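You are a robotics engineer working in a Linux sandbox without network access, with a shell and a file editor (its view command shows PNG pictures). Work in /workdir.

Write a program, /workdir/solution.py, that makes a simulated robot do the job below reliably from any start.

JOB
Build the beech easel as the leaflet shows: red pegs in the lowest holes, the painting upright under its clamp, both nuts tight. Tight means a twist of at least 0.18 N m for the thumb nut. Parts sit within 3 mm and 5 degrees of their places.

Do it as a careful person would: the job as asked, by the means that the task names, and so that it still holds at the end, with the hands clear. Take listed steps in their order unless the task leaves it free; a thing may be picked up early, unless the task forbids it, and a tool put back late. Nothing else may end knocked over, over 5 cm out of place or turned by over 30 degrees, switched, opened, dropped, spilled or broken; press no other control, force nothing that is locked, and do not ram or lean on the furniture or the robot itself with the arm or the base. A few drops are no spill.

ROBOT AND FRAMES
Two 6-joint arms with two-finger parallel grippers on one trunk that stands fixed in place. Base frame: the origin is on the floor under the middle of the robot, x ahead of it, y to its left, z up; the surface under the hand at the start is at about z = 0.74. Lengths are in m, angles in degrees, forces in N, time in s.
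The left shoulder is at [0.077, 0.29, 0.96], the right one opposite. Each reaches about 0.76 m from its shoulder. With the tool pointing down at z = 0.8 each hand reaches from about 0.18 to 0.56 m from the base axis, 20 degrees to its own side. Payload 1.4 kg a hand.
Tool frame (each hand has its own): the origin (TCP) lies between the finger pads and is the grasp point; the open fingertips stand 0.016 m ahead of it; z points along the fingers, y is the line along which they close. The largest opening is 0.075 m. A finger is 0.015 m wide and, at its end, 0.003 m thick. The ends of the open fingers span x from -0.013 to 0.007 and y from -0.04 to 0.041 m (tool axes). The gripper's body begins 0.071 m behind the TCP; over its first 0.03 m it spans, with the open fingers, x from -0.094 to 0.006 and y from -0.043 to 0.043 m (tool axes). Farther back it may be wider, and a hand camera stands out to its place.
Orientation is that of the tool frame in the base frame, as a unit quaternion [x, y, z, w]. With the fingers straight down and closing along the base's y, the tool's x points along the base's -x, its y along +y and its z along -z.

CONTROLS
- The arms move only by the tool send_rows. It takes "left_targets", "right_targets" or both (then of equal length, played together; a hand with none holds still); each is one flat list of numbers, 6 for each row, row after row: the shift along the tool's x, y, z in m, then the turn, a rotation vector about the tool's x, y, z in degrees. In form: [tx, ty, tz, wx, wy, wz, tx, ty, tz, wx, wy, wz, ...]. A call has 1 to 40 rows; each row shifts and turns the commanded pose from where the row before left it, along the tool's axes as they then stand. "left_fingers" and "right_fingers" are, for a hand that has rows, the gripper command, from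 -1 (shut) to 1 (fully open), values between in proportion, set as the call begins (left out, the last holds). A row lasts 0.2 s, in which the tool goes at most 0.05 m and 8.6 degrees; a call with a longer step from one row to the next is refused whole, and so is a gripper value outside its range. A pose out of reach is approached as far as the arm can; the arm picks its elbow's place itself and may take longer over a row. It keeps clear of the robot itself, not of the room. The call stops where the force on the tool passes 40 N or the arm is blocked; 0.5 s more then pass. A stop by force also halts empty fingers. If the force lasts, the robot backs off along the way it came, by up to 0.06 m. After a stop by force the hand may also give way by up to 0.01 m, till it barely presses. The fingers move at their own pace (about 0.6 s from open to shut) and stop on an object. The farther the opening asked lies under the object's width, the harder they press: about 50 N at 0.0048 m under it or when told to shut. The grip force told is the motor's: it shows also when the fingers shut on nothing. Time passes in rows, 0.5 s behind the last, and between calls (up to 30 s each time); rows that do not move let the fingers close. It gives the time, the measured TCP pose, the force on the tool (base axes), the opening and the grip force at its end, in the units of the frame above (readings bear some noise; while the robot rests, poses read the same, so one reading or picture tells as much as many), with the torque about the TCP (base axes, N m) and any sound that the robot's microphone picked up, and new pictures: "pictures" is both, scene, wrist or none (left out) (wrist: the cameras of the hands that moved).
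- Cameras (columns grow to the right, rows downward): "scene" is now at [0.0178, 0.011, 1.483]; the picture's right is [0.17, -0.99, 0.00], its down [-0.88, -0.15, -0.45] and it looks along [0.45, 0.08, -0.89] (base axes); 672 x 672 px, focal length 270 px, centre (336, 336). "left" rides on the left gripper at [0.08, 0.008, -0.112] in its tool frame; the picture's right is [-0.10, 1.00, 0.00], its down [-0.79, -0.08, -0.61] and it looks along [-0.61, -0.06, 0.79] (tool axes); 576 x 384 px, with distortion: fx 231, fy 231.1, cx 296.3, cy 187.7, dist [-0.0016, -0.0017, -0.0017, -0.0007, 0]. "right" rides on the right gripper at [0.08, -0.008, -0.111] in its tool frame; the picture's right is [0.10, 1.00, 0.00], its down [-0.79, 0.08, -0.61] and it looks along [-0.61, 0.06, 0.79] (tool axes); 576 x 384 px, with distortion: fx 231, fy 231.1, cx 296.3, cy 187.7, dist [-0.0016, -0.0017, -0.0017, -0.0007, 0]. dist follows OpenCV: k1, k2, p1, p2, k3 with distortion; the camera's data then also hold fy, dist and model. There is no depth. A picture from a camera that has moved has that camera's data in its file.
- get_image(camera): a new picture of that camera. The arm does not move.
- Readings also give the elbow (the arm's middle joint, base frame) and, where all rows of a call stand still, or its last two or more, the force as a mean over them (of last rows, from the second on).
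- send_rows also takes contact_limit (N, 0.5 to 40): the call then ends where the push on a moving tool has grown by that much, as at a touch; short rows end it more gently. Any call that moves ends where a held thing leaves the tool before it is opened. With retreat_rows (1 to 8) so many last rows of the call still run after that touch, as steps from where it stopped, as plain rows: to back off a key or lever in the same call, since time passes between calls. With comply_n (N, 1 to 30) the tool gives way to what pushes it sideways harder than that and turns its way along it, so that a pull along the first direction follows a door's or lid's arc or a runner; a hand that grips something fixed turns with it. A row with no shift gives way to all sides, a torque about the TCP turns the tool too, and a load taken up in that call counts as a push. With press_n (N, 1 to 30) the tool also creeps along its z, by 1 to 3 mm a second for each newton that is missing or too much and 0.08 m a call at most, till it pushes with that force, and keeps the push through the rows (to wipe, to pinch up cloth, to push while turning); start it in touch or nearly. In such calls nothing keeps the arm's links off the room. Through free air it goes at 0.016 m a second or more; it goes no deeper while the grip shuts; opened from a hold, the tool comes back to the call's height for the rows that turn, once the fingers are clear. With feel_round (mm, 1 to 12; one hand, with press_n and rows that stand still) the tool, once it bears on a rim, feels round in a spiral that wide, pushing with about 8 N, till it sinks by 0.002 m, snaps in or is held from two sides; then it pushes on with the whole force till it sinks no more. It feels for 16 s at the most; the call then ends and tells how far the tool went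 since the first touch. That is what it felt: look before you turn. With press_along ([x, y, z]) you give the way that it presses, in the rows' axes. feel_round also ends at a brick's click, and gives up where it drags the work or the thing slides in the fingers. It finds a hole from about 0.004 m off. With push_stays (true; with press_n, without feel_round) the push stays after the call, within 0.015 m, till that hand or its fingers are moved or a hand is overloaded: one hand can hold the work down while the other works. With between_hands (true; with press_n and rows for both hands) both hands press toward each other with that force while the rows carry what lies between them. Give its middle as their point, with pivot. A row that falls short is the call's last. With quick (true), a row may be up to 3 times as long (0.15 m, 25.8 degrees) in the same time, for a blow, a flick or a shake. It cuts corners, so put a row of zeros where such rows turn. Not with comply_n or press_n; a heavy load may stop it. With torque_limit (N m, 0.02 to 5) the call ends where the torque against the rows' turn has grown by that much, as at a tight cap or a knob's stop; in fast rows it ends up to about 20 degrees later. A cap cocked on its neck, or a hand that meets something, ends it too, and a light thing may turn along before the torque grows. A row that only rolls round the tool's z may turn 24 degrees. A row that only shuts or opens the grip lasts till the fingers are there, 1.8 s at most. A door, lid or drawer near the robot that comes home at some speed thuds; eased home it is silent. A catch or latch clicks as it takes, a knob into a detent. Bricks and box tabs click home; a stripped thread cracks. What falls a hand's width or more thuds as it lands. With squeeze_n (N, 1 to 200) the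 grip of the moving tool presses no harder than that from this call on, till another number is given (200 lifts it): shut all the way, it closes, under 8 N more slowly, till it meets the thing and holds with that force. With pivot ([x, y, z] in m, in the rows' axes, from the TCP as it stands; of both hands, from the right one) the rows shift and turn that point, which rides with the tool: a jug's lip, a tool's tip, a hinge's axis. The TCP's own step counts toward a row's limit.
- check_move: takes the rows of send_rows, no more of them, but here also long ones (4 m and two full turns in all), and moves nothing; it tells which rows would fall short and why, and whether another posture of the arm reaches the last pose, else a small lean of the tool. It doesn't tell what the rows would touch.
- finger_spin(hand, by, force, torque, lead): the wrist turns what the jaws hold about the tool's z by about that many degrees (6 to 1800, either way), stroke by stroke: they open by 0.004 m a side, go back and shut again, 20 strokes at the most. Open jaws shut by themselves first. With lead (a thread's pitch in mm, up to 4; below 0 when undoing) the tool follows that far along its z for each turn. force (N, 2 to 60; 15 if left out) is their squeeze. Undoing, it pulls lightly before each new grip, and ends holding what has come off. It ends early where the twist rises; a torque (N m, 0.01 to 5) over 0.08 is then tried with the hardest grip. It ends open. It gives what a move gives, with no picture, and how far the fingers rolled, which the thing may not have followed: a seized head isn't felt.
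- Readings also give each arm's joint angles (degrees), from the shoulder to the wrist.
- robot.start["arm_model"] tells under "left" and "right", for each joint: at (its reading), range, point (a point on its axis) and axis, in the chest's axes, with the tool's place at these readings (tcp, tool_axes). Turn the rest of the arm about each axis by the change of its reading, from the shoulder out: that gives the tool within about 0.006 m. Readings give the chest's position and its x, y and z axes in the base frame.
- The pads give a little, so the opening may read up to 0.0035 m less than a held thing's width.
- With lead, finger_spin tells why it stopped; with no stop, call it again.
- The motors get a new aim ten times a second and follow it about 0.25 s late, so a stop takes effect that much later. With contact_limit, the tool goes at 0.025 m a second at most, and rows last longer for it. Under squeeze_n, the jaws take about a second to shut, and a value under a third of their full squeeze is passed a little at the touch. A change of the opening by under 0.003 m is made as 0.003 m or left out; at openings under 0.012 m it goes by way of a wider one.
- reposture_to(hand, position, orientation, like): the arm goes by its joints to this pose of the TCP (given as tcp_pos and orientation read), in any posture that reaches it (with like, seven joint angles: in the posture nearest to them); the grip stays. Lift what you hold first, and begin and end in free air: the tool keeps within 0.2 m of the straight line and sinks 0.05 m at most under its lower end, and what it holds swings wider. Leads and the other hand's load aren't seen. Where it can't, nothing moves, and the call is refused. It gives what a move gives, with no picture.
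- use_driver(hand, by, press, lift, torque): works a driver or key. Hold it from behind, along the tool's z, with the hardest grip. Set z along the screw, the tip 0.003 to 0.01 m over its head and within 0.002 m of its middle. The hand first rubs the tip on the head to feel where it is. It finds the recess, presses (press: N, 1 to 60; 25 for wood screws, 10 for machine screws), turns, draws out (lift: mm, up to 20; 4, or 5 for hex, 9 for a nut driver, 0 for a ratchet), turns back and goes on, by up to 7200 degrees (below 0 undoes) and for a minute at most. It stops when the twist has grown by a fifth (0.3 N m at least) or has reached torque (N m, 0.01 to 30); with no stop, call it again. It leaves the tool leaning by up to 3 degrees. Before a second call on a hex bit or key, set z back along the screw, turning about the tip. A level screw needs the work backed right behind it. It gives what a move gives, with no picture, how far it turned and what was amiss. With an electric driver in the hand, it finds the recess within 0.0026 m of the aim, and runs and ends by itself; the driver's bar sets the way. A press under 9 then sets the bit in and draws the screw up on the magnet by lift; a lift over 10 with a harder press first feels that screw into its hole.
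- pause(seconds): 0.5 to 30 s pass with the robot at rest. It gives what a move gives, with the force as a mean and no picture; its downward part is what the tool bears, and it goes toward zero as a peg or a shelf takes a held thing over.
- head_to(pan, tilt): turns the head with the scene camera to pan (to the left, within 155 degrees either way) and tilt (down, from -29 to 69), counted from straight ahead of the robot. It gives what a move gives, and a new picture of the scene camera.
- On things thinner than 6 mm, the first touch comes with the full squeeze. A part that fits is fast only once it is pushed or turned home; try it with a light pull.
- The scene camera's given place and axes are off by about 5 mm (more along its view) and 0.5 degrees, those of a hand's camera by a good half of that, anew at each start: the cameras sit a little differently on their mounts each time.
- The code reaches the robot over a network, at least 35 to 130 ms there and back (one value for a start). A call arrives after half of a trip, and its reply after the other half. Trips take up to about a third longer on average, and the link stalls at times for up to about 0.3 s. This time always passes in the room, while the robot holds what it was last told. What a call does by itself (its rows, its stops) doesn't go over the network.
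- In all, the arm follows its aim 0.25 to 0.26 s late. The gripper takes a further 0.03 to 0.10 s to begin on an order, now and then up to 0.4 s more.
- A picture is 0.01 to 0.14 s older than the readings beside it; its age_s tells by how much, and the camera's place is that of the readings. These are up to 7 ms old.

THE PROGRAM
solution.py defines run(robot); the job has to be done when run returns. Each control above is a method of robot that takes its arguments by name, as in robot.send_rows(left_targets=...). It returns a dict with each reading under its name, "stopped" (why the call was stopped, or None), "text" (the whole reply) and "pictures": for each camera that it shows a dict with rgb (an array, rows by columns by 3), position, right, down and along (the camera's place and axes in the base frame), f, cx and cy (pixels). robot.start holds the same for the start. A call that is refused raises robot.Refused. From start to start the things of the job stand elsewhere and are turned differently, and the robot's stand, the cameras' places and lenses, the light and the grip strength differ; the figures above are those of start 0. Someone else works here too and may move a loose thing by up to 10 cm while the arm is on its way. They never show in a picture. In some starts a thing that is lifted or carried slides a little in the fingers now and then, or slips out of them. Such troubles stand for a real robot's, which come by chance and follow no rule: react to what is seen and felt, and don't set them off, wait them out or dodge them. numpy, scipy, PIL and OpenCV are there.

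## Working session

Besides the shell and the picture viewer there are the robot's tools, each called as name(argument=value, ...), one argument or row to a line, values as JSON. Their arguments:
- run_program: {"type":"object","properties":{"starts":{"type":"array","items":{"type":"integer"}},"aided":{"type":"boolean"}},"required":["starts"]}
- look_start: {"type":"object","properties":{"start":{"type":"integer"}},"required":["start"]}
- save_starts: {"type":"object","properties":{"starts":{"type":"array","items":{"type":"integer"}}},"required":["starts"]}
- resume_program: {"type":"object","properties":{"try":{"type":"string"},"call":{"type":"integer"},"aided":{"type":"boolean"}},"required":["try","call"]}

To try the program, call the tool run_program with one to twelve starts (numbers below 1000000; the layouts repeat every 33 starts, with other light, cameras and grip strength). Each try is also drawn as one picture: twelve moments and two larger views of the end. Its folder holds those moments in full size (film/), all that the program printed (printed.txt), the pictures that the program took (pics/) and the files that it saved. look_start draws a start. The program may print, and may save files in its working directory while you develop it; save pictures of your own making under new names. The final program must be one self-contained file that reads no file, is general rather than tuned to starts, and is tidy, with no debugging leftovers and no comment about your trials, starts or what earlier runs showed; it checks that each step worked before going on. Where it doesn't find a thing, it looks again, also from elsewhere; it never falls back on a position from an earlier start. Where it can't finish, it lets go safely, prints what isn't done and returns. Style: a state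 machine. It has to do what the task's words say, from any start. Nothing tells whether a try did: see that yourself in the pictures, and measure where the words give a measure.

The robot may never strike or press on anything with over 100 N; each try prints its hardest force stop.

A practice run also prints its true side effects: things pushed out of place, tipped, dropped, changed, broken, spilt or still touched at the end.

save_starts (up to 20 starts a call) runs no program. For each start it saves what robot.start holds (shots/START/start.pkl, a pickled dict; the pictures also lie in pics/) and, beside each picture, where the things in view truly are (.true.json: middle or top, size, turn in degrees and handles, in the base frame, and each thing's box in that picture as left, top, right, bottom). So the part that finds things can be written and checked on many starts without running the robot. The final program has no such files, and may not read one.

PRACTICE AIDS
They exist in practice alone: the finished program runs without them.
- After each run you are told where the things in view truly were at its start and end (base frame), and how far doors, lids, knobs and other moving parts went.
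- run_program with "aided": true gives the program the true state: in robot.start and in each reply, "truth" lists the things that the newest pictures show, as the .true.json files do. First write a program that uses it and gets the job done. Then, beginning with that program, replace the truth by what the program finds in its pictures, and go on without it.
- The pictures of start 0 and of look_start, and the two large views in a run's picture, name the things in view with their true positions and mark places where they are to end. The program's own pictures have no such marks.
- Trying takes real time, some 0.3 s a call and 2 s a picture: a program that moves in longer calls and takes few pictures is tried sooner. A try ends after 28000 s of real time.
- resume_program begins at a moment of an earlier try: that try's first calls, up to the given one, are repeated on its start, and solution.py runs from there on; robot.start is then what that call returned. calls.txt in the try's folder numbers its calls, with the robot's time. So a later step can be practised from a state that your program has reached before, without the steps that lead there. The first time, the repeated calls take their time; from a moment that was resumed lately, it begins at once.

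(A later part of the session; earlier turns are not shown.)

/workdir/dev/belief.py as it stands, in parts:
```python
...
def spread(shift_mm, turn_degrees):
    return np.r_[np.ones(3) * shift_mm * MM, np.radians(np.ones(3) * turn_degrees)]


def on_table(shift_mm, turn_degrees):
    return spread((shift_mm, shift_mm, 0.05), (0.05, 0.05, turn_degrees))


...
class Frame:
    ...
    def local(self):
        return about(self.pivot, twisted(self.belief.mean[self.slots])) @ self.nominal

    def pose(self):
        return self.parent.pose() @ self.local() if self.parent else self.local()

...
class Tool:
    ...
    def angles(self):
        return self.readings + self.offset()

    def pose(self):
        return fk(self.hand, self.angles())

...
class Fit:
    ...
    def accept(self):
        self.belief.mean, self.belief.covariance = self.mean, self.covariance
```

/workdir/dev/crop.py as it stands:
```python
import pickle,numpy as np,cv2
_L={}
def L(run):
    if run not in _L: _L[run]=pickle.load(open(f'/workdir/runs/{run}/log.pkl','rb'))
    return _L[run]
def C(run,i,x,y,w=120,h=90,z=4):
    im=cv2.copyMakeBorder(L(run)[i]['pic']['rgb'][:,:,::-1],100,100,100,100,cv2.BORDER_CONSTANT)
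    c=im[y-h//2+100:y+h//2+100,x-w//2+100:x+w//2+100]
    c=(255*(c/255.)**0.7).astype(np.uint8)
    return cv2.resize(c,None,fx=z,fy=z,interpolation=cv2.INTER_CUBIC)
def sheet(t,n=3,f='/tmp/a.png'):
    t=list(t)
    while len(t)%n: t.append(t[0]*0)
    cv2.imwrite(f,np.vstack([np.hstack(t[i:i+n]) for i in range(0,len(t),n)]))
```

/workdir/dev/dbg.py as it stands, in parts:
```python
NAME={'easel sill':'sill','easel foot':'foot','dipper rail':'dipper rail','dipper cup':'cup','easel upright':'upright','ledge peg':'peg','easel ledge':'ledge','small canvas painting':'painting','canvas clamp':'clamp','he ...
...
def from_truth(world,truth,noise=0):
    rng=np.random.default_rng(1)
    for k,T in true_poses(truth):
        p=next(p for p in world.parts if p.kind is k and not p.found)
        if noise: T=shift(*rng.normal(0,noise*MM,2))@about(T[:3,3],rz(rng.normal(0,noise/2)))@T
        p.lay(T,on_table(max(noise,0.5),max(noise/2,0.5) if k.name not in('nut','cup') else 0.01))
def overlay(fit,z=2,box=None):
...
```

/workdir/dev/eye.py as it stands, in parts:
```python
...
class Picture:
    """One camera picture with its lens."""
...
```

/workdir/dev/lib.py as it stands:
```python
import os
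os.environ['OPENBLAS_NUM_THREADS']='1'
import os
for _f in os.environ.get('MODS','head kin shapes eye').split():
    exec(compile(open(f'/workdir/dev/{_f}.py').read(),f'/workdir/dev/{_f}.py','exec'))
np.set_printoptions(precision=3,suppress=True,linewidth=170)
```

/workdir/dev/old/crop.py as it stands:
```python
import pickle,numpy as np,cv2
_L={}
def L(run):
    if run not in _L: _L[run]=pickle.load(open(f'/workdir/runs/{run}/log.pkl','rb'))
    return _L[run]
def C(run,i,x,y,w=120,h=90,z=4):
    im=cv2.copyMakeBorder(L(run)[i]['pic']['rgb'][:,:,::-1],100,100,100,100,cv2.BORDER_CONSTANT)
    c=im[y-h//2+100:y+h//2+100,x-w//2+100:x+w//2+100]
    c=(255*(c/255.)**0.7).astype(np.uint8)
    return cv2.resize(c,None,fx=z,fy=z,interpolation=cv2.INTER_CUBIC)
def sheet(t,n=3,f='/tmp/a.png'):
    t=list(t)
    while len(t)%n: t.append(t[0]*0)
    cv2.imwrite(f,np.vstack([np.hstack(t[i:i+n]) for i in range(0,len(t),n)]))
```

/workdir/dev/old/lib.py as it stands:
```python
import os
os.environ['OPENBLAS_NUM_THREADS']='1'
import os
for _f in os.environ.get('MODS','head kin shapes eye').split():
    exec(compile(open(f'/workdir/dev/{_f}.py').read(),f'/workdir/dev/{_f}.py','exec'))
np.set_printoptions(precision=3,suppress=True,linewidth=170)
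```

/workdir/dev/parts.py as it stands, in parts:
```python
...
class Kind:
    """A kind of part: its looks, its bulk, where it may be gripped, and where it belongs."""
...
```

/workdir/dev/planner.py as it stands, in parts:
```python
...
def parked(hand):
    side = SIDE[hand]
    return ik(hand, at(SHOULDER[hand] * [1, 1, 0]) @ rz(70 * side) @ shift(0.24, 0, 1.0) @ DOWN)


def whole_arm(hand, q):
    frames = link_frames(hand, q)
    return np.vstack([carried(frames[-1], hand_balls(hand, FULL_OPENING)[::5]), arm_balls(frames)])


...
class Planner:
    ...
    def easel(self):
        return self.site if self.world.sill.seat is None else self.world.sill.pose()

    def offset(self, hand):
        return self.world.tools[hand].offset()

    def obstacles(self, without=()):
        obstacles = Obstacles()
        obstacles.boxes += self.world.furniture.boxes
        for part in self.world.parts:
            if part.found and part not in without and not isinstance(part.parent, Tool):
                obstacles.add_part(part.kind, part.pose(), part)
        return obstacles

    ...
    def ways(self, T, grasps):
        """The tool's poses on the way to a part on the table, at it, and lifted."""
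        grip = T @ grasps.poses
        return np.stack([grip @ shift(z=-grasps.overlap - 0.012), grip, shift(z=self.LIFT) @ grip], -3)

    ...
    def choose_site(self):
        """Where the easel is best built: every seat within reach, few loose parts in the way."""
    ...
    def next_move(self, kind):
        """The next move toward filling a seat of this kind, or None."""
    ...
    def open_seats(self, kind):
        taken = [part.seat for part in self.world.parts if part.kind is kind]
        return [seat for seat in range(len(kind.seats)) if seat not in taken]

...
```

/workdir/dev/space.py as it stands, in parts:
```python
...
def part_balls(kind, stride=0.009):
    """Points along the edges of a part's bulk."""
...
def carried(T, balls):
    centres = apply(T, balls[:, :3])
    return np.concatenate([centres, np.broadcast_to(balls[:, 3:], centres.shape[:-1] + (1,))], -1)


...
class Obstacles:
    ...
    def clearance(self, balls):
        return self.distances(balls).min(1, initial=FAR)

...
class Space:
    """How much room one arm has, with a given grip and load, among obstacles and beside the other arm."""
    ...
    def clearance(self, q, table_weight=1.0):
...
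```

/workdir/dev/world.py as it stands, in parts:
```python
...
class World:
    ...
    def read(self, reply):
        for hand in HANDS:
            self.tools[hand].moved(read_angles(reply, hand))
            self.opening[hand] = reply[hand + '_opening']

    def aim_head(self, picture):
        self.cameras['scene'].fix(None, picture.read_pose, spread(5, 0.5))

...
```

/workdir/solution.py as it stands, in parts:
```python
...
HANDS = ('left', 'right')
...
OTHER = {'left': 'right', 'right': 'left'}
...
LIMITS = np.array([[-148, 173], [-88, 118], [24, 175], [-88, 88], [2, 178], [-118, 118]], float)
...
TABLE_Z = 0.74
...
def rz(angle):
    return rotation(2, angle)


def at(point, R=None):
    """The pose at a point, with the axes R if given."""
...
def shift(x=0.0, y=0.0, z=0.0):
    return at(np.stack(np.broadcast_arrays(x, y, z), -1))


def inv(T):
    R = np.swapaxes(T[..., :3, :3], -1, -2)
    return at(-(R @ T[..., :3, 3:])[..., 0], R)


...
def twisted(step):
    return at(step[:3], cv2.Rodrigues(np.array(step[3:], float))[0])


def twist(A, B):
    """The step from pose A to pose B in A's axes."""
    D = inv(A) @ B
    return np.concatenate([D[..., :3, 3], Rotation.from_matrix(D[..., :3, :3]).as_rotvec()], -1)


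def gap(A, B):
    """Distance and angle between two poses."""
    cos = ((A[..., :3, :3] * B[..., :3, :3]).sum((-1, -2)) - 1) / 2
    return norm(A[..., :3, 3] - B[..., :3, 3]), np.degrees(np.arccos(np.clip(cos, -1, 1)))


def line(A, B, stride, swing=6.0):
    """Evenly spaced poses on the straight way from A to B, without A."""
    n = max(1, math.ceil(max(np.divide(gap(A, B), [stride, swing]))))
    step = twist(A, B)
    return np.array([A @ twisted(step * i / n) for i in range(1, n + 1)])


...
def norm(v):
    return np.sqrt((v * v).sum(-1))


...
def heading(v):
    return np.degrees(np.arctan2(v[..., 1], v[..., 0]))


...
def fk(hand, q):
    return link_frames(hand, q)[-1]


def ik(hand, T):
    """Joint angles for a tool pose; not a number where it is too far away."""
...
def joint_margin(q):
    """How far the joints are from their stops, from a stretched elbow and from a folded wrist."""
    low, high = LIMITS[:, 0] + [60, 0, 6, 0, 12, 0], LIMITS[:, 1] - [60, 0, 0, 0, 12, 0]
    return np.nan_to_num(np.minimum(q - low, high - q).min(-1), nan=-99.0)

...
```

```bash
cd /workdir; cat /tmp/p1.txt | tail -5 | cut -c1-400; cat runs/011_start0/calls.txt | head -20; python3 - <<'E'
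import pickle
l=pickle.load(open('runs/012_start0/log.pkl','rb'))
print(l[1].keys()); print(l[1]['text']); print(l[2]['text'][:1500]); print(l[3]['pictures']['left'].keys()); print(l[0].keys())
E
```

```text
11 site [0.26 0.19] -160.0 2s 31 (upri l), (pain l), (head l), sill r, foot l, (foot r), foot l, (dipp r), dipp l, upri l, (upri l), (upri l), (upri l), (upri l), (upri l), (upri l), (upri l), (upri l), (upri l), (upri l), (upri l)[3s], (upri l)[3s], (upri l), (upri l)[3s], (upri l)[3s], (upri l)[3s], (upri l)[3s], (upri l)[3s], (upri l)[3s], (upri l)[3s], (upri l)[3s][ 0.42 -0.  ][0.32 0.02][0.37
12 site [ 0.26 -0.11] 170.0 2s 25 (foot l), (foot r), (dipp r), sill l, foot l, foot r, dipp r, (upri l)[4s], upri r, (upri l), upri r, (peg l), (peg r), peg r, (peg r), peg l, (ledg r), ledg r, (pain l), pain l, clam r, head l, nut r, nut r, cup r
13 site [0.33 0.19] -170.0 2s 31 (upri l), (upri l), (peg l), (peg l), (head l), sill r, (foot l), foot l, (foot r), foot l, dipp l, upri l, (upri l), upri r, (peg r), peg r, (peg r), (peg l), (peg l), (peg l), (peg l), (peg l), (peg l), (peg l), (peg l), (peg l), (peg l), (peg l), (peg l), (peg l), (peg l)[0.42 0.05][ 0.36 -0.26][0.54 0.3 ][ 0.64 -0.47][0.54 0.42][ 0.28 -0.18][ 0.46 -0.06][ 0.53 
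14 site [0.32 0.21] -170.0 2s 31 (upri l), (upri l), (peg l), sill r, foot l, foot l, dipp l, upri l, upri l, peg r, (peg r), (peg l), (peg l), (peg l), (peg l), (peg l), (peg l), (peg l), (peg l), (peg l), (peg l), (peg l), (peg l), (peg l), (peg l), (peg l), (peg l), (peg l), (peg l), (peg l), (peg l)[0.39 0.07][ 0.49 -0.26][0.43 0.38][ 0.52 -0.4 ][0.59 0.32][ 0.3  -0.16][ 0.41 -0.1 ][ 0.35 -0.2
15 site [ 0.28 -0.17] 160.0 2s 24 (foot r), (dipp r), sill r, foot r, (foot r), foot r, dipp r, (upri l)[4s], upri r[4s], (upri l), upri r, (peg l), peg r, (peg r), peg l, (ledg r), ledg r, (pain l), pain r, clam r, head l, nut r, nut r, cup r
1 2.4 s send_rows
2 3.8 s send_rows
3 5.3 s send_rows
4 6.3 s send_rows
5 7.3 s send_rows
6 8.3 s send_rows
7 9.3 s send_rows
8 10.2 s send_rows
9 11.2 s send_rows
10 12.2 s send_rows
11 13.2 s send_rows
12 14.1 s send_rows
13 15.1 s send_rows
14 16.1 s send_rows
15 17.1 s send_rows
16 18.1 s send_rows
17 19.1 s send_rows
18 20.6 s send_rows
19 21.7 s send_rows
20 22.7 s send_rows
dict_keys(['stopped', 'text', 'time_s', 'left_tcp_pos', 'left_orientation', 'left_wrist_force', 'left_mean force', 'left_wrist_torque', 'left_opening', 'left_grasp_force', 'left_joint angles', 'left_elbow', 'right_tcp_pos', 'right_orientation', 'right_wrist_force', 'right_mean force', 'right_wrist_torque', 'right_opening', 'right_grasp_force', 'right_joint angles', 'right_elbow', "left joints allow a turn about the tool's z of", "right joints allow a turn about the tool's z of", 'chest position', 'chest axes', 'head pan, tilt', 'truth', 'pictures'])
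time_s: 7.2
left_tcp_pos: [0.1457, 0.5341, 0.9954]
left_orientation: [-0.576, 0.818, 0.008, 0.004]
left_wrist_force: [1.7, 3.0, 1.2]
left_mean force: [1.49, 3.1, 1.22]
left_wrist_torque: [0.05, -0.04, 0.04]
left_opening: 0.075
left_grasp_force: 0.1
left_joint angles: [-69.7, 3.8, 0.0, 97.0, 78.3, 90.5, 0.6]
left_elbow: [0.073, 0.3351, 1.223]
right_tcp_pos: [0.145, -0.5333, 0.9962]
right_orientation: [0.575, 0.818, -0.007, -0.001]
right_wrist_force: [1.6, -1.6, 1.0]
right_mean force: [1.61, -3.04, 1.2]
right_wrist_torque: [-0.07, -0.01, -0.02]
right_opening: 0.075
right_grasp_force: 0.1
right_joint angles: [-69.6, 4.1, 0.0, 96.6, 79.0, 90.7, 0.5]
right_elbow: [0.074, -0.336, 1.2233]
left joints allow a turn about the tool's z of: [120.0, -120.0]
right joints allow a turn about the tool's z of: [120.0, -120.0]
chest position: [-0.0, 0.0001, 0.96]
chest axes: [[1.0, 0.0, 0.0], [0.0, 1.0, 0.0], [0.0, 0.0, 1.0]]
head pan, tilt: [9.8, 63.0]
time_s: 8.4
left_tcp_pos: [0.1456, 0.534, 0.9954]
left_orientation: [-0.576, 0.818, 0.008, 0.004]
left_wrist_force: [1.9, 3.4, 2.0]
left_wrist_torque: [0.09, -0.02, 0.04]
left_opening: 0.075
left_grasp_force: 0.1
left_joint angles: [-69.7, 3.8, 0.0, 97.1, 78.3, 90.5, 0.6]
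left_elbow: [0.073, 0.3351, 1.223]
right_tcp_pos: [0.1449, -0.5332, 0.9962]
right_orientation: [0.575, 0.818, -0.007, -0.001]
right_wrist_force: [2.6, -2.6, 1.1]
right_wrist_torque: [-0.07, -0.01, -0.03]
right_opening: 0.075
right_grasp_force: 0.1
right_joint angles: [-69.7, 4.1, 0.0, 96.6, 79.0, 90.7, 0.5]
right_elbow: [0.073, -0.3361, 1.2229]
chest position: [-0.0, 0.0001, 0.96]
chest axes: [[1.0, 0.0, 0.0], [0.0, 1.0, 0.0], [0.0, 0.0, 1.0]]
head pan, tilt: [0.0, 57.9]
dict_keys(['position', 'right', 'down', 'along', 'f', 'cx', 'cy', 'fy', 'dist', 'model', 'age_s', 'rgb'])
dict_keys(['stopped', 'text', 'time_s', 'left_tcp_pos', 'left_orientation', 'left_wrist_force', 'left_wrist_torque', 'left_opening', 'left_grasp_force', 'left_joint angles', 'left_elbow', 'right_tcp_pos', 'right_orientation', 'right_wrist_force', 'right_wrist_torque', 'right_opening', 'right_grasp_force', 'right_joint angles', 'right_elbow', 'chest position', 'chest axes', 'head pan, tilt', 'truth', 'pictures', 'arm_model'])
```

```bash
cd /workdir; df -h . | tail -1; du -sh runs; cat > dev/arms.py <<'E'

# ---------------------------------------------------------------- moving the arms
# Moves are planned in true joint angles. The aim that is sent leads each joint by what its friction holds it back.

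class Trouble(Exception):
    """A step did not go as it should."""


def eased(count):
    share = np.arange(1, count + 1) / count
    return share - 0.8 * np.sin(2 * math.pi * share) / (2 * math.pi)


class Arms:
    LAG = np.array([[-0.35, -1.9, -0.45, -1.05, -0.92, -0.55], [0.5, 1.1, 0.58, 0.72, 0.92, 0.55]])
    ROW = np.array([0.046, 8.0])

    def __init__(self, robot, world):
        self.robot, self.world = robot, world
        self.aim = {hand: world.tools[hand].readings for hand in HANDS}
        self.lag = {hand: self.LAG.copy() for hand in HANDS}

    def call(self, control, **arguments):
        try:
            reply = getattr(self.robot, control)(**arguments)
        except self.robot.Refused as refusal:
            raise Trouble(f'{control} was refused: {refusal}') from refusal
        self.world.read(reply)
        return reply

    def readings(self, hand):
        return self.world.tools[hand].readings

    def send(self, hand, aims, opening=None, pictures='none', **options):
        """Plays aims (in the readings' angles) as rows and gives the last reply."""
        poses = [fk(hand, self.aim[hand])]
        for aim in np.clip(aims, LIMITS[:, 0] + 0.7, LIMITS[:, 1] - 0.7):
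            for count in itertools.count(1):
                P = fk(hand, np.linspace(self.aim[hand], aim, count + 1))
                if (np.transpose(gap(P[:-1], P[1:])) <= self.ROW).all():
                    break
            poses += list(P[1:])
            self.aim[hand] = aim
        rows = twist(np.array(poses[:-1]), np.array(poses[1:])) * np.repeat([1, math.degrees(1)], 3)
        if opening is not None:
            options[hand + '_fingers'] = float(np.clip(2 * opening / FULL_OPENING - 1, -1, 1))
        for first in range(0, len(rows), 40):
            options[hand + '_targets'] = np.round(rows[first:first + 40], 9).ravel().tolist()
            reply = self.call('send_rows', pictures=pictures if first + 40 >= len(rows) else 'none', **options)
            if reply['stopped'] or 'out of reach' in reply['text']:
                self.aim[hand] = self.readings(hand)
                if 'contact_limit' not in options and 'torque_limit' not in options:
                    raise Trouble(f'the {hand} arm stopped: {reply["stopped"] or "out of reach"}')
                break
        return reply

    def follow(self, hand, way, rest=2, **options):
        """Goes through true joint angles, one set a row, and rests there."""
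        way = np.asarray(way) - self.world.tools[hand].offset()
        if not np.isfinite(way).all():
            raise Trouble(f'the {hand} arm cannot reach there')
        lag, middle = self.lag[hand], self.lag[hand].mean(0)
        place, lead, aims = self.readings(hand), middle, []
        for q in way:
            moves = np.abs(q - place) > 0.1
            lead = np.where(moves, np.where(q > place, lag[1], lag[0]), lead)
            place = np.where(moves, q, place)
            aims.append(place + lead)
        return self.send(hand, aims + [aims[-1]] * rest + [place + middle] * (rest > 0), **options)

    def glide(self, hand, *poses, stride=0.02, **options):
        """Goes straight through true tool poses."""
        ends = (self.world.tools[hand].pose(),) + poses
        return self.follow(hand, ik(hand, np.vstack([line(A, B, stride) for A, B in zip(ends, ends[1:])])), **options)

    def travel(self, hand, space, goal, **options):
        """Goes round the obstacles to true joint angles."""
        tool = self.world.tools[hand]
        path = space.path(tool.angles(), goal, tool.offset()) if np.isfinite(goal).all() else None
        if path is None:
            raise Trouble(f'no free way for the {hand} arm')
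        way = []
        for a, b in zip(path, path[1:]):
            P = fk(hand, np.linspace(a, b, 11))
            length = np.sum(gap(P[:-1], P[1:]), axis=1) / self.ROW
            way += list(a + (b - a) * eased(int(1.8 * length.max()) + 2)[:, None])
        return self.follow(hand, way, **options)

    def grip(self, hand, opening, **options):
        return self.send(hand, [self.aim[hand]] * 2, opening, **options)

    def rebase(self, hand):
        """Makes the aim exactly known again after a stop or a press."""
        aim = self.readings(hand) + self.lag[hand].mean(0)
        T = fk(hand, aim)
        self.call('reposture_to', hand=hand, position=T[:3, 3].tolist(),
                  orientation=Rotation.from_matrix(T[:3, :3]).as_quat().tolist(), like=np.insert(aim, 2, 0).tolist())
        self.aim[hand] = aim
E
cat > dev/builder.py <<'E'

# ---------------------------------------------------------------- the job, as a state machine

class Builder:
    """Each state is a method that does one step and gives the next state."""

    def __init__(self, robot):
        self.world = World(robot.start)
        self.arms, self.planner = Arms(robot, self.world), Planner(self.world)
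        self.move, self.state = None, self.survey

    def run(self):
        while self.state:
            self.state = self.state()

    # -------- helpers

    def look(self, reply, camera):
        """Fits the parts to a picture; gives the share of each visible part's edges that were found."""
        world, picture = self.world, Picture(reply['pictures'][camera])
        chosen = [part for part in world.parts if part.found]
        fit = world.fit(picture, camera, chosen)
        support = {part: fit.support[part] for part in chosen if fit.seen[part] > 8}
        doubtful = [part for part in chosen if support.get(part, 1) < 0.28]
        if doubtful:
            fit = world.fit(picture, camera, [part for part in chosen if part not in doubtful])
        fit.accept()
        return support

    def space(self, hand, opening=None):
        world, held = self.world, self.world.held(hand)
        load = carried(held.local(), part_balls(held.kind)) if held else None
        other = whole_arm(OTHER[hand], world.tools[OTHER[hand]].angles())
        return Space(hand, opening or world.opening[hand], self.planner.obstacles(), load, other)

    def park(self, hand):
        if np.abs(self.world.tools[hand].angles() - parked(hand)).max() > 8:
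            self.arms.travel(hand, self.space(hand), parked(hand))

    def reach(self, hand, pose, stand_off, opening=None):
        """Travels to the first of some steps back from a pose that is free and within reach, and looks."""
        space, tool = self.space(hand, opening), self.world.tools[hand]
        q = ik(hand, np.array([back(pose) for back in stand_off] + [pose]))
        good = joint_margin(q - tool.offset()) > 2
        good[good] = space.clearance(q[good]) > 0.012
        reply = self.arms.travel(hand, space, q[good.argmax() if good.any() else -1], opening=opening, pictures='wrist')
        return self.look(reply, hand)

    # -------- states

    def survey(self):
        return self.choose

    def choose(self):
        kind = next((kind for kind in KINDS.values() if self.planner.open_seats(kind)), None)
        if kind is None:
            return None
        self.move = self.planner.next_move(kind)
        if self.move is None:
            raise Trouble(f'no way to take the {kind.name}')
        self.park(OTHER[self.move.hand])
        return self.approach

    def approach(self):
        move, hand = self.move, self.move.hand
        opening = float(min(move.grasp.width + move.slack[0], FULL_OPENING))
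        above = self.planner.ways(move.part.pose(), move.grasp)[0]
        self.reach(hand, above, [lambda T: shift(z=0.04) @ T @ shift(z=-0.01), lambda T: shift(z=0.02) @ T], opening)
        above = self.planner.ways(move.part.pose(), move.grasp)[0]
        self.look(self.arms.glide(hand, above, pictures='wrist'), hand)
        return self.take

    def take(self):
        move, hand, part = self.move, self.move.hand, self.move.part
        tool, grip = self.world.tools[hand], part.pose() @ move.grasp.poses
        self.arms.glide(hand, grip @ shift(z=-move.grasp.overlap - 0.004), grip, stride=0.008)
        error = twist(grip, tool.pose()) * [1, 0, 1, 0, 1, 0]
        self.arms.grip(hand, 0.0, squeeze_n=part.kind.squeeze)
        if not -0.004 < self.world.opening[hand] - move.grasp.width < 0.002:
            raise Trouble(f'the {part.kind.name} is not between the fingers')
        doubt = spread((1.2, 0.3, 1.2), (0.7, 2.0, 0.5))
        part.fix(tool, inv(move.grasp.poses @ twisted(error)), doubt, np.zeros(3))
        self.look(self.arms.glide(hand, shift(z=Planner.LIFT) @ tool.pose(), pictures='wrist'), hand)
        return self.lay if move.seat is None or part is self.world.sill else self.offer

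    def target(self):
        move = self.move
        return move.target if move.seat is None else self.planner.easel() @ move.target

    def holding_at(self, pose):
        """The tool's pose that puts the held part at a pose."""
        return pose @ inv(self.move.part.local())

    def lay(self):
        move, hand, part = self.move, self.move.hand, self.move.part
        self.reach(hand, self.holding_at(shift(z=0.02) @ self.target()), [lambda T: shift(z=0.015) @ T])
        self.arms.glide(hand, *[self.holding_at(shift(z=z) @ self.target()) for z in (0.01, -0.002)], stride=0.006)
        T = part.pose()
        level = at(T[:3, 3] * [1, 1, 0]) @ rz(heading((T @ inv(self.target()))[:3, 0])) @ at(self.target()[:3, 3] * [-1, -1, 0]) @ self.target()
        if move.seat is None:
            part.lay(level, on_table(1.5, 1.5))
        else:
            part.lay(level @ inv(move.target), on_table(1.5, 1.5))
            part.seat = move.seat
        return self.release

    def offer(self):
        move, hand, kind = self.move, self.move.hand, self.move.part.kind

        def before(distance):
            return self.holding_at(self.planner.easel() @ at(-kind.way_in * (kind.entry + distance)) @ move.target)

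        self.reach(hand, before(HOVER), [lambda T: shift(z=0.025) @ T, lambda T: shift(z=0.012) @ T])
        self.look(self.arms.glide(hand, before(HOVER), stride=0.01, pictures='wrist'), hand)
        self.look(self.arms.glide(hand, before(0.003), stride=0.01, pictures='wrist'), hand)
        return self.insert

    def insert(self):
        move, hand, part = self.move, self.move.hand, self.move.part
        part.fix(self.world.sill, move.target, spread(0.4, 0.5))
        part.seat = move.seat
        return self.release

    def release(self):
        move, hand = self.move, self.move.hand
        tool = self.world.tools[hand]
        self.arms.grip(hand, float(min(move.grasp.width + move.slack[1], FULL_OPENING)))
        self.look(self.arms.glide(hand, tool.pose() @ shift(z=-move.grasp.overlap - 0.008), stride=0.01, pictures='wrist'), hand)
        return self.choose


def run(robot):
    Builder(robot).run()
E
cat > dev/harness.py <<'E'

import pickle,copyreg,os,time,zlib,traceback,base64,io
np.set_printoptions(precision=2,suppress=True,linewidth=200)
def _kind(n): return KINDS[n]
class _P(pickle.Pickler):
    def persistent_id(s,o):
        if isinstance(o,Kind): return ('k',o.name)
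        if isinstance(o,Proxy): return ('r',)
        if isinstance(o,type) and globals().get(o.__name__) is o: return ('c',o.__name__)
        if type(o).__name__=='method': return ('m',o.__name__)
    def reducer_override(s,o):
        t=type(o)
        if globals().get(t.__name__) is t and not isinstance(o,type) and t.__module__==Kind.__module__ and hasattr(o,'__dict__'):
            return object.__new__,(t,),o.__dict__
        return NotImplemented
class _U(pickle.Unpickler):
    robot=None
    def persistent_load(s,p):
        return KINDS[p[1]] if p[0]=='k' else s.robot if p[0]=='r' else globals()[p[1]] if p[0]=='c' else p[1]
def freeze(b):
    f=io.BytesIO(); _P(f).dump(b); return zlib.compress(f.getvalue(),1)
def thaw(data,robot=None):
    u=_U(io.BytesIO(zlib.decompress(data))); u.robot=robot; b=u.load()
    if isinstance(getattr(b,'state',None),str): b.state=getattr(b,b.state)
    return b
def pack(p):
    p=dict(p); p['rgb']=cv2.imencode('.png',np.ascontiguousarray(p['rgb'][:,:,:3]))[1]; return p
def unpack(p):
    p=dict(p); p['rgb']=cv2.imdecode(p['rgb'],1); return p
class Proxy:
    def __init__(s,robot,n=0): s.r,s.n,s.start,s.Refused,s.log,s.last,s.truth=robot,n,robot.start,robot.Refused,[],robot.start,robot.start.get('truth')
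    def __getattr__(s,name):
        def f(**kw):
            s.n+=1
            try: r=getattr(s.r,name)(**kw)
            except s.Refused as e:
                print('  REFUSED',name,e); raise
            s.last=r
            if r.get('truth'): s.truth=r['truth']
            s.log.append((s.n,name,kw,{k:v for k,v in r.items() if k!='pictures'}))
            x=extra(r)
            if x: print('  #%d'%s.n,x)
            return r
        return f
def extra(r):
    return ' | '.join(l for l in r['text'].split('\n') if l and not l.startswith(('time_s','left_','right_','left joints','right joints','chest','head pan','picture','truth')))[:600]
def vec(t): return '%s mm %s deg'%((t[:3]*1000).round(1),np.degrees(t[3:]).round(1))
def truth_errors(w,truth):
    out=[]
    for p in w.parts:
        c=[t for t in truth if NAME.get(t['name'])==p.kind.name]
        if p.found and c:
            t=min(c,key=lambda t:norm(p.middle()-t['centre'])); d=(p.middle()-t['centre'])*1000
            out.append((p,d,t))
    return out
class Dev(Builder):
    STOP=None
    def run(self):
        R=self.arms.robot; self.marks={}; LOOKS.clear(); marks={}
        try:
            while self.state:
                m=self.move
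                print('#%d %.0fs %s %s'%(R.n,R.last['time_s'],self.state.__name__,'' if m is None or self.state.__name__=='choose' else '%s %s seat %s'%(m.part.kind.name,m.hand,m.seat)))
                marks[R.n,self.state.__name__]=freeze(self)
                if self.STOP and self.STOP(): break
                self.step()
        except Exception: traceback.print_exc(file=__import__('sys').stdout)
        pickle.dump(dict(marks=marks,log=R.log,looks=LOOKS),open('log.pkl','wb'))
    def step(self): self.state=self.state()
    def look(self,reply,camera,*a,**k):
        R=self.arms.robot
        if KEEP: LOOKS.append((R.n,camera,freeze(self),pack(reply['pictures'][camera]),reply.get('truth')))
        s=super().look(reply,camera,*a,**k); m=self.move
        e=''
        if m and reply.get('truth'):
            e=' '.join('%s%s'%(p.kind.name[:4],d.round(1)) for p,d,t in truth_errors(self.world,reply['truth']) if p is m.part or (p is self.world.sill and p.seat is not None))
        print('  look#%d'%R.n,' '.join('%s:%.2f'%(p.kind.name[:4],v) for p,v in s.items() if v<0.45 or m and p is m.part),e)
        return s
LOOKS=[]; KEEP=True
class Aided(Dev):
    def survey(self):
        w,R=self.world,self.arms.robot
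        for h in HANDS:
            f=w.fit(Picture(R.start['pictures'][h]),h,[w.tools[h]]); f.accept()
        for h in HANDS: self.arms.rebase(h); self.park(h)
        r=self.arms.call('head_to',pan=0,tilt=58); from_truth(w,r['truth'],1.5)
        w.aim_head(Picture(r['pictures']['scene'])); self.look(r,'scene')
        x=min(p.middle()[0] for p in w.parts)
        w.table=np.array([[TABLE0,-0.58],[TABLE0+0.68,0.56]])
        lf=[t for t in r['truth'] if t['name']=='leaflet']
        c,yaw=(lf[0]['centre'],lf[0]['yaw']) if lf else ([max(TABLE0+0.55,0.72),-0.06,0],-90)
        w.furniture.add(shift(c[0],c[1],TABLE_Z)@rz(yaw),np.array([[[-0.21,0.21],[-0.097,0.097],[0,0.09]],[[-0.21,0.21],[-0.045,0.097],[0.09,0.18]],[[-0.21,0.21],[0.007,0.097],[0.18,0.265]]]),'leaflet')
        assert self.planner.choose_site()
        print('site',self.planner.site[:2,3],heading(self.planner.site[:3,1]))
        return self.choose
TABLE0=0.245
RESUME=None
def launch(robot,cls):
    if RESUME:
        n,data=RESUME; b=thaw(base64.b64decode(data),Proxy(robot,n)); b.__class__=cls; b.state=getattr(b,b.state.__name__)
    else: b=cls(Proxy(robot))
    b.run()
E
cat > dev/mk.py <<'E'
"""mk.py EXP [run call state]: builds solution.py from the modules, the harness and an experiment file."""
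import sys,pickle,base64
MODS='head kin shapes parts eye belief space world finder grasps planner arms builder'.split()
import os
src=''.join(open(f'/workdir/dev/{m}.py').read() for m in MODS if os.path.exists(f'/workdir/dev/{m}.py'))
if sys.argv[1]!='final':
    src+=open('/workdir/dev/dbg.py').read()+open('/workdir/dev/harness.py').read()+open(f'/workdir/dev/{sys.argv[1]}.py').read()
    if len(sys.argv)>2:
        marks=pickle.load(open(f'/workdir/runs/{sys.argv[2]}/log.pkl','rb'))['marks']
        keys=[k for k in marks if k[0]==int(sys.argv[3]) and (len(sys.argv)<5 or k[1]==sys.argv[4])]
        print(keys[0]); src+='\nRESUME=(%d,%r)\n'%(keys[0][0],base64.b64encode(marks[keys[0]]))
open('/workdir/solution.py','w').write(src)
E
cat > dev/e1.py <<'E'
class E(Aided):
    def STOP(self): return self.state.__name__=='insert'
def run(robot): launch(robot,E)
E
python3 dev/mk.py e1; python3 -c "import solution"
```

```text
/dev/vda        252G  1.9G   80G   3% /
326M	runs
```

run_program(
  starts=[0],
  aided=true,
)

```text
start 0: the program ran to its end; ended at 70 s after 20 calls; force stops 0; side effects: ea peg0 is still touched; picture: runs/013_start0/film.png
truly, at the start (base frame, m): easel sill middle [0.465, -0.088, 0.754], turned 79.0 degrees; easel foot middle [0.364, 0.382, 0.754], turned -140.0 degrees; easel foot middle [0.373, -0.097, 0.754], turned -171.0 degrees; dipper rail middle [0.264, -0.058, 0.754], turned -69.0 degrees; dipper cup middle [0.3, -0.282, 0.757], turned -91.0 degrees; easel upright middle [0.495, 0.245, 0.752], turned -91.0 degrees; ledge peg middle [0.3, 0.157, 0.748], turned -100.0 degrees; easel upright middle [0.496, 0.285, 0.752], turned -90.0 degrees; ledge peg middle [0.343, 0.198, 0.748], turned -107.0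 degrees; easel ledge middle [0.613, -0.152, 0.751], turned 174.0 degrees; small canvas painting middle [0.595, 0.383, 0.79], turned -51.0 degrees; canvas clamp middle [0.425, -0.281, 0.751], turned -1.0 degrees; head rail middle [0.471, 0.126, 0.746], turned 130.0 degrees; thumb nut middle [0.552, -0.073, 0.749], turned -55.0 degrees; thumb nut middle [0.545, -0.253, 0.749], turned -137.0 degrees
truly, at the end (base frame, m): easel sill middle [0.465, -0.088, 0.754], turned 79.0 degrees; easel foot middle [0.364, 0.382, 0.754], turned -140.0 degrees; easel foot middle [0.373, -0.097, 0.754], turned -171.0 degrees; dipper rail middle [0.264, -0.058, 0.754], turned -69.0 degrees; dipper cup middle [0.3, -0.282, 0.757], turned -91.0 degrees; easel upright middle [0.42, 0.418, 0.752], turned 30.0 degrees; ledge peg middle [0.301, 0.166, 0.748], turned -98.0 degrees; easel upright middle [0.496, 0.285, 0.752], turned -90.0 degrees; ledge peg middle [0.343, 0.198, 0.748], turned -107.0 degrees; easel ledge middle [0.613, -0.152, 0.751], turned 174.0 degrees; small canvas painting middle [0.595, 0.383, 0.79], turned -51.0 degrees; canvas clamp middle [0.425, -0.281, 0.751], turned -1.0 degrees; head rail middle [0.471, 0.126, 0.746], turned 130.0 degrees; thumb nut middle [0.552, -0.073, 0.749], turned -55.0 degrees; thumb nut middle [0.545, -0.253, 0.749], turned -137.0 degrees
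#0 0s survey 
  look#5  
site [0.3  0.16] 180.0
#5 14s choose 
#5 14s approach upright left seat None
  look#6 upri:0.81 upri[0.2 1.  0. ]
  look#7 upri:0.82 pain:0.41 upri[0.2 1.  0. ]
#7 26s take upright left seat None
  look#10 upri:0.94 upri[-0.1  0.4 -0. ]
#10 31s lay upright left seat None
  look#11 upri:0.92 upri[0.9 0.6 0.7]
#12 43s release upright left seat None
  look#14 upri:0.98 upri[0.5 0.8 0.1]
#14 46s choose 
#15 51s approach peg right seat None
  look#17 peg:0.79 peg[-0.7 -0.4 -0. ]
  look#18 peg:0.78 peg[-0.8 -0.5 -0. ]
#18 66s take peg right seat None
  #20 stopped in row 2 (right hand): the held thing left the tool; the commanded pose is now the measured one
Traceback (most recent call last):
  File "solution.py", line 1717, in run
    self.step()
    ~~~~~~~~~^^
  File "solution.py", line 1720, in step
    def step(self): self.state=self.state()
                               ~~~~~~~~~~^^
  File "solution.py", line 1574, in take
    self.arms.grip(hand, 0.0, squeeze_n=part.kind.squeeze)
    ~~~~~~~~~~~~~~^^^^^^^^^^^^^^^^^^^^^^^^^^^^^^^^^^^^^^^^
  File "solution.py", line 1488, in grip
    return self.send(hand, [self.aim[hand]] * 2, opening, **options)
           ~~~~~~~~~^^^^^^^^^^^^^^^^^^^^^^^^^^^^^^^^^^^^^^^^^^^^^^^^
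  File "solution.py", line 1451, in send
    raise Trouble(f'the {hand} arm stopped: {reply["stopped"] or "out of reach"}')
<run_path>.Trouble: the right arm stopped: stopped in row 2 (right hand): the held thing left the tool; the commanded pose is now the measured one
```

```bash
cd /workdir; ls runs/013_start0 runs/013_start0/pics; cat > dev/view.py <<'E'
import os; os.environ['MODS']=' '.join(m for m in 'head kin shapes parts eye belief space world finder grasps planner arms builder dbg harness'.split() if os.path.exists(f'/workdir/dev/{m}.py'))
from lib import *
from crop import sheet
import sys
_R={}
def RUN(r):
    if r not in _R: _R[r]=pickle.load(open(f'/workdir/runs/{r}/log.pkl','rb'))
    return _R[r]
def looked(r,n,k=0):
    n,cam,st,pic,truth=[l for l in RUN(r)['looks'] if l[0]==n][k]
    return thaw(st),cam,unpack(pic),truth
def mark(r,n): return thaw([v for k,v in RUN(r)['marks'].items() if k[0]==n][-1])
def show(r,n,z=2,box=None,k=0,raw=False):
    b,cam,pic,truth=looked(r,n,k); w=b.world; P=Picture(pic)
    if raw:
        x0,y0,x1,y1=box or (0,0,P.width,P.height)
        return cv2.resize((255*(P.rgb[y0:y1,x0:x1,::-1]/255)**0.8).astype(np.uint8),None,fx=z,fy=z,interpolation=cv2.INTER_CUBIC)
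    f=w.fit(P,cam,[p for p in w.parts if p.found]); return overlay(f,z,box)
if __name__=='__main__':
    r=sys.argv[1]; raw='raw' in sys.argv; ns=[int(a) for a in sys.argv[2:] if a.isdigit()]
    zoom='zoom' in sys.argv
    sheet([show(r,n,*( (3,(180,60,420,260)) if zoom else (1.4 if len(ns)>1 else 2,None)),raw=raw) for n in ns],min(len(ns),2))
E
cd dev; python3 view.py 013_start0 7 10 17 18; python3 - <<'E'
from view import *
b=mark('013_start0',18); m=b.move
print(m.grasp.poses*[1,1,1,1000], m.grasp.width, m.grasp.overlap, m.slack)
for n,c,kw,r in RUN('013_start0')['log'][-3:]: print(n,r['right_tcp_pos'],r['right_opening'],r['right_grasp_force'],r['right_wrist_force'])
print(b.move.part.pose()@m.grasp.poses, b.world.tools['right'].offset())
E
```

```text
runs/013_start0:
calls.txt
film
film.png
log.pkl
pics
printed.txt
solution.py

runs/013_start0/pics:
000_left.json
000_left.png
000_right.json
000_right.png
000_scene.json
000_scene.png
007_scene.json
007_scene.png
008_left.json
008_left.png
010_left.json
010_left.png
014_left.json
014_left.png
015_left.json
015_left.png
019_left.json
019_left.png
025_right.json
025_right.png
026_right.json
026_right.pngTraceback (most recent call last):
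  File "/workdir/dev/view.py", line 22, in <module>
    sheet([show(r,n,*( (3,(180,60,420,260)) if zoom else (1.4 if len(ns)>1 else 2,None)),raw=raw) for n in ns],min(len(ns),2))
           ~~~~^^^^^^^^^^^^^^^^^^^^^^^^^^^^^^^^^^^^^^^^^^^^^^^^^^^^^^^^^^^^^^^^^^^^^^^^^^^^^^^^^^
  File "/workdir/dev/view.py", line 14, in show
    b,cam,pic,truth=looked(r,n,k); w=b.world; P=Picture(pic)
                    ~~~~~~^^^^^^^
  File "/workdir/dev/view.py", line 11, in looked
    return thaw(st),cam,unpack(pic),truth
           ~~~~^^^^
  File "/workdir/dev/harness.py", line 23, in thaw
    u=_U(io.BytesIO(zlib.decompress(data))); u.robot=robot; b=u.load()
                                                              ~~~~~~^^
  File "/workdir/dev/harness.py", line 19, in persistent_load
    return KINDS[p[1]] if p[0]=='k' else s.robot if p[0]=='r' else globals()[p[1]] if p[0]=='c' else p[1]
                                                                   ~~~~~~~~~^^^^^^
KeyError: 'E'
Traceback (most recent call last):
  File "<stdin>", line 2, in <module>
  File "/workdir/dev/view.py", line 12, in mark
    def mark(r,n): return thaw([v for k,v in RUN(r)['marks'].items() if k[0]==n][-1])
                          ~~~~^^^^^^^^^^^^^^^^^^^^^^^^^^^^^^^^^^^^^^^^^^^^^^^^^^^^^^^
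  File "/workdir/dev/harness.py", line 23, in thaw
    u=_U(io.BytesIO(zlib.decompress(data))); u.robot=robot; b=u.load()
                                                              ~~~~~~^^
  File "/workdir/dev/harness.py", line 19, in persistent_load
    return KINDS[p[1]] if p[0]=='k' else s.robot if p[0]=='r' else globals()[p[1]] if p[0]=='c' else p[1]
                                                                   ~~~~~~~~~^^^^^^
KeyError: 'E'
```

View /tmp/a.png

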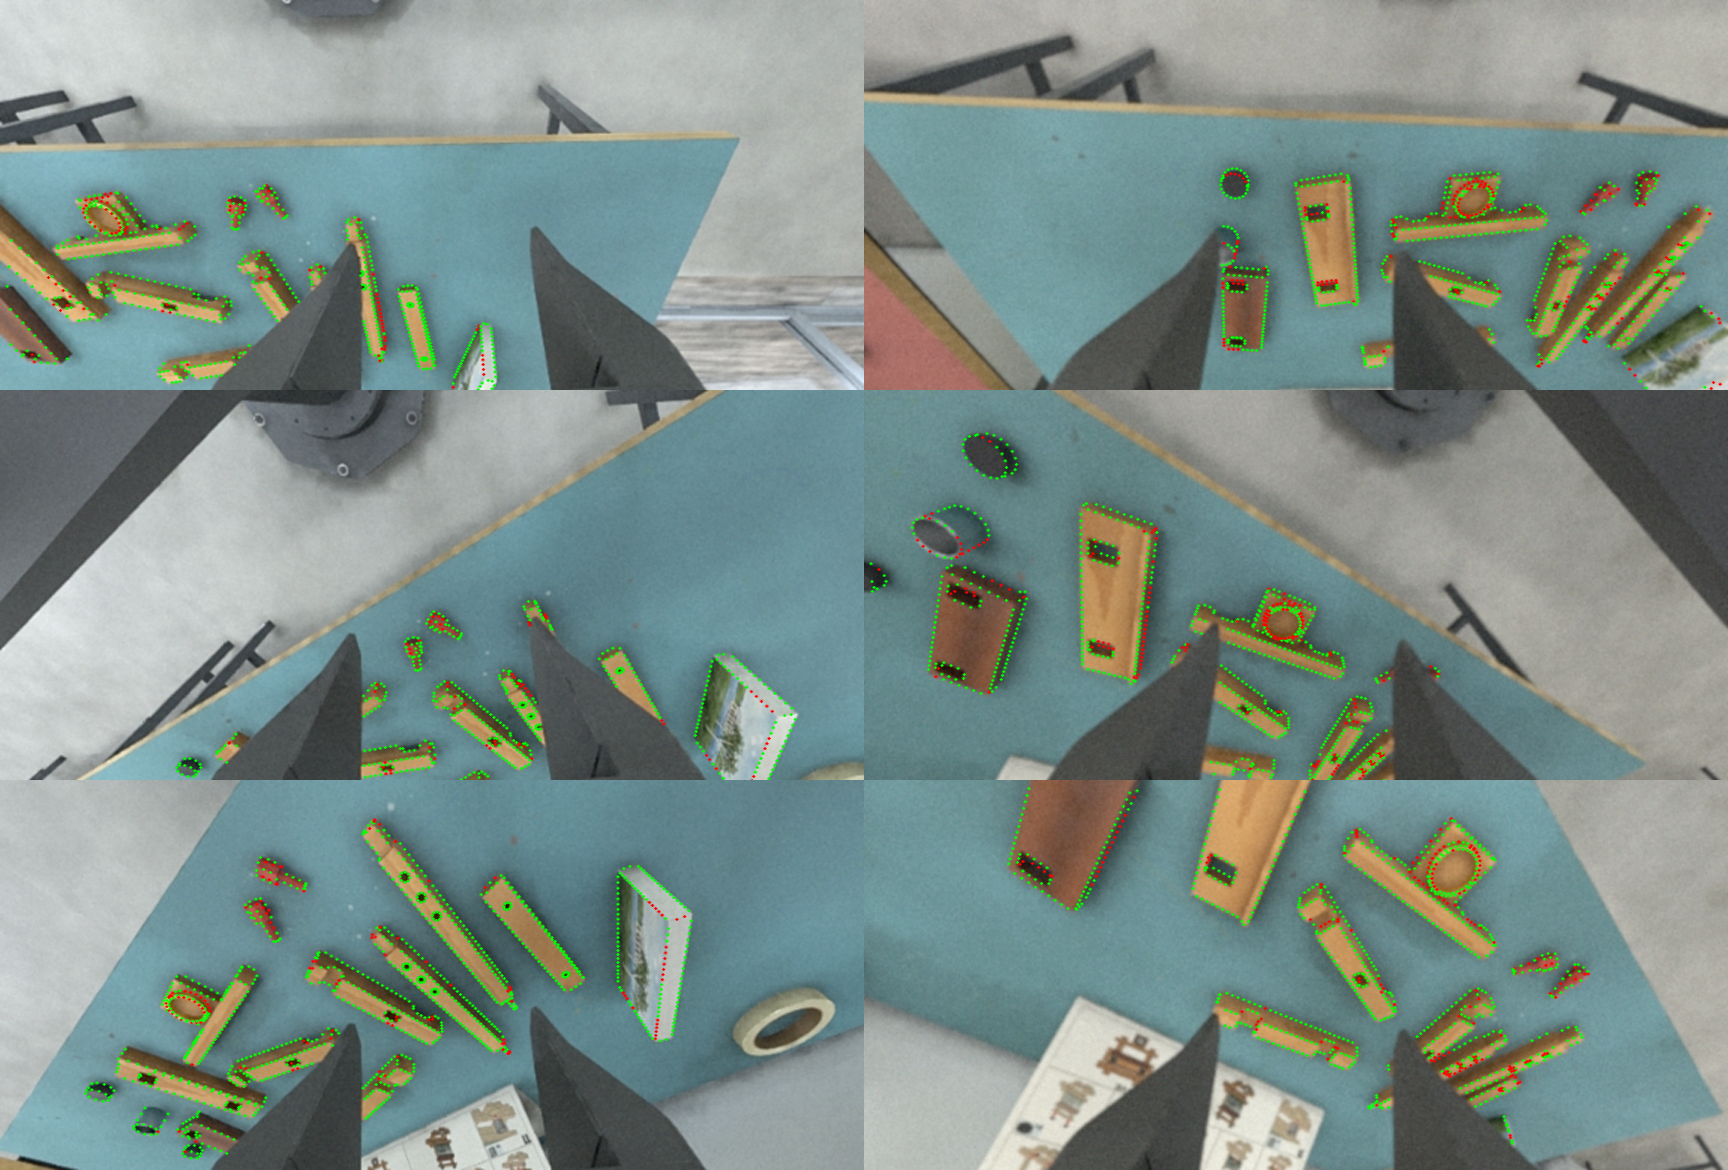

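```bash
cd /workdir/dev; sed -i "s/globals()\[p\[1\]\] if p\[0\]=='c'/globals().get(p[1],Dev) if p[0]=='c'/; s/if isinstance(getattr(b,'state',None),str): b.state=getattr(b,b.state)/if isinstance(getattr(b,'state',None),str): b.state=getattr(b,b.state,b.state)/" harness.py; python3 view.py 013_start0 7 10 17 18; python3 - <<'E'
from view import *
b=mark('013_start0',18); m=b.move
print(m.grasp.poses*[1,1,1,1000], m.grasp.width, m.grasp.overlap, m.slack)
for n,c,kw,r in RUN('013_start0')['log'][-3:]: print(n,r['right_tcp_pos'],r['right_opening'],r['right_grasp_force'],r['right_wrist_force'])
print(b.move.part.pose()@m.grasp.poses, b.world.tools['right'].offset())
E
```

```text
[[   0.    1.    0.   -0.]
 [   1.    0.    0.  -10.]
 [  -0.   -0.   -1.   11.]
 [   0.    0.    0. 1000.]] 0.016 0.013000000000000001 (np.float64(0.016), np.float64(0.016))
18 [0.2846, 0.167, 0.7945] 0.0322 0.0 [0.9, 3.9, 0.6]
19 [0.2845, 0.1692, 0.7743] 0.0322 0.1 [1.5, 2.0, 0.2]
20 [0.2864, 0.1727, 0.7795] 0.0 5.3 [0.1, 0.0, 0.5]
[[ 0.986 -0.165  0.     0.286]
 [-0.165 -0.986 -0.     0.159]
 [ 0.    -0.    -1.     0.759]
 [ 0.     0.     0.     1.   ]] [-1.084  0.901 -0.071  0.854 -1.156 -2.468]
```

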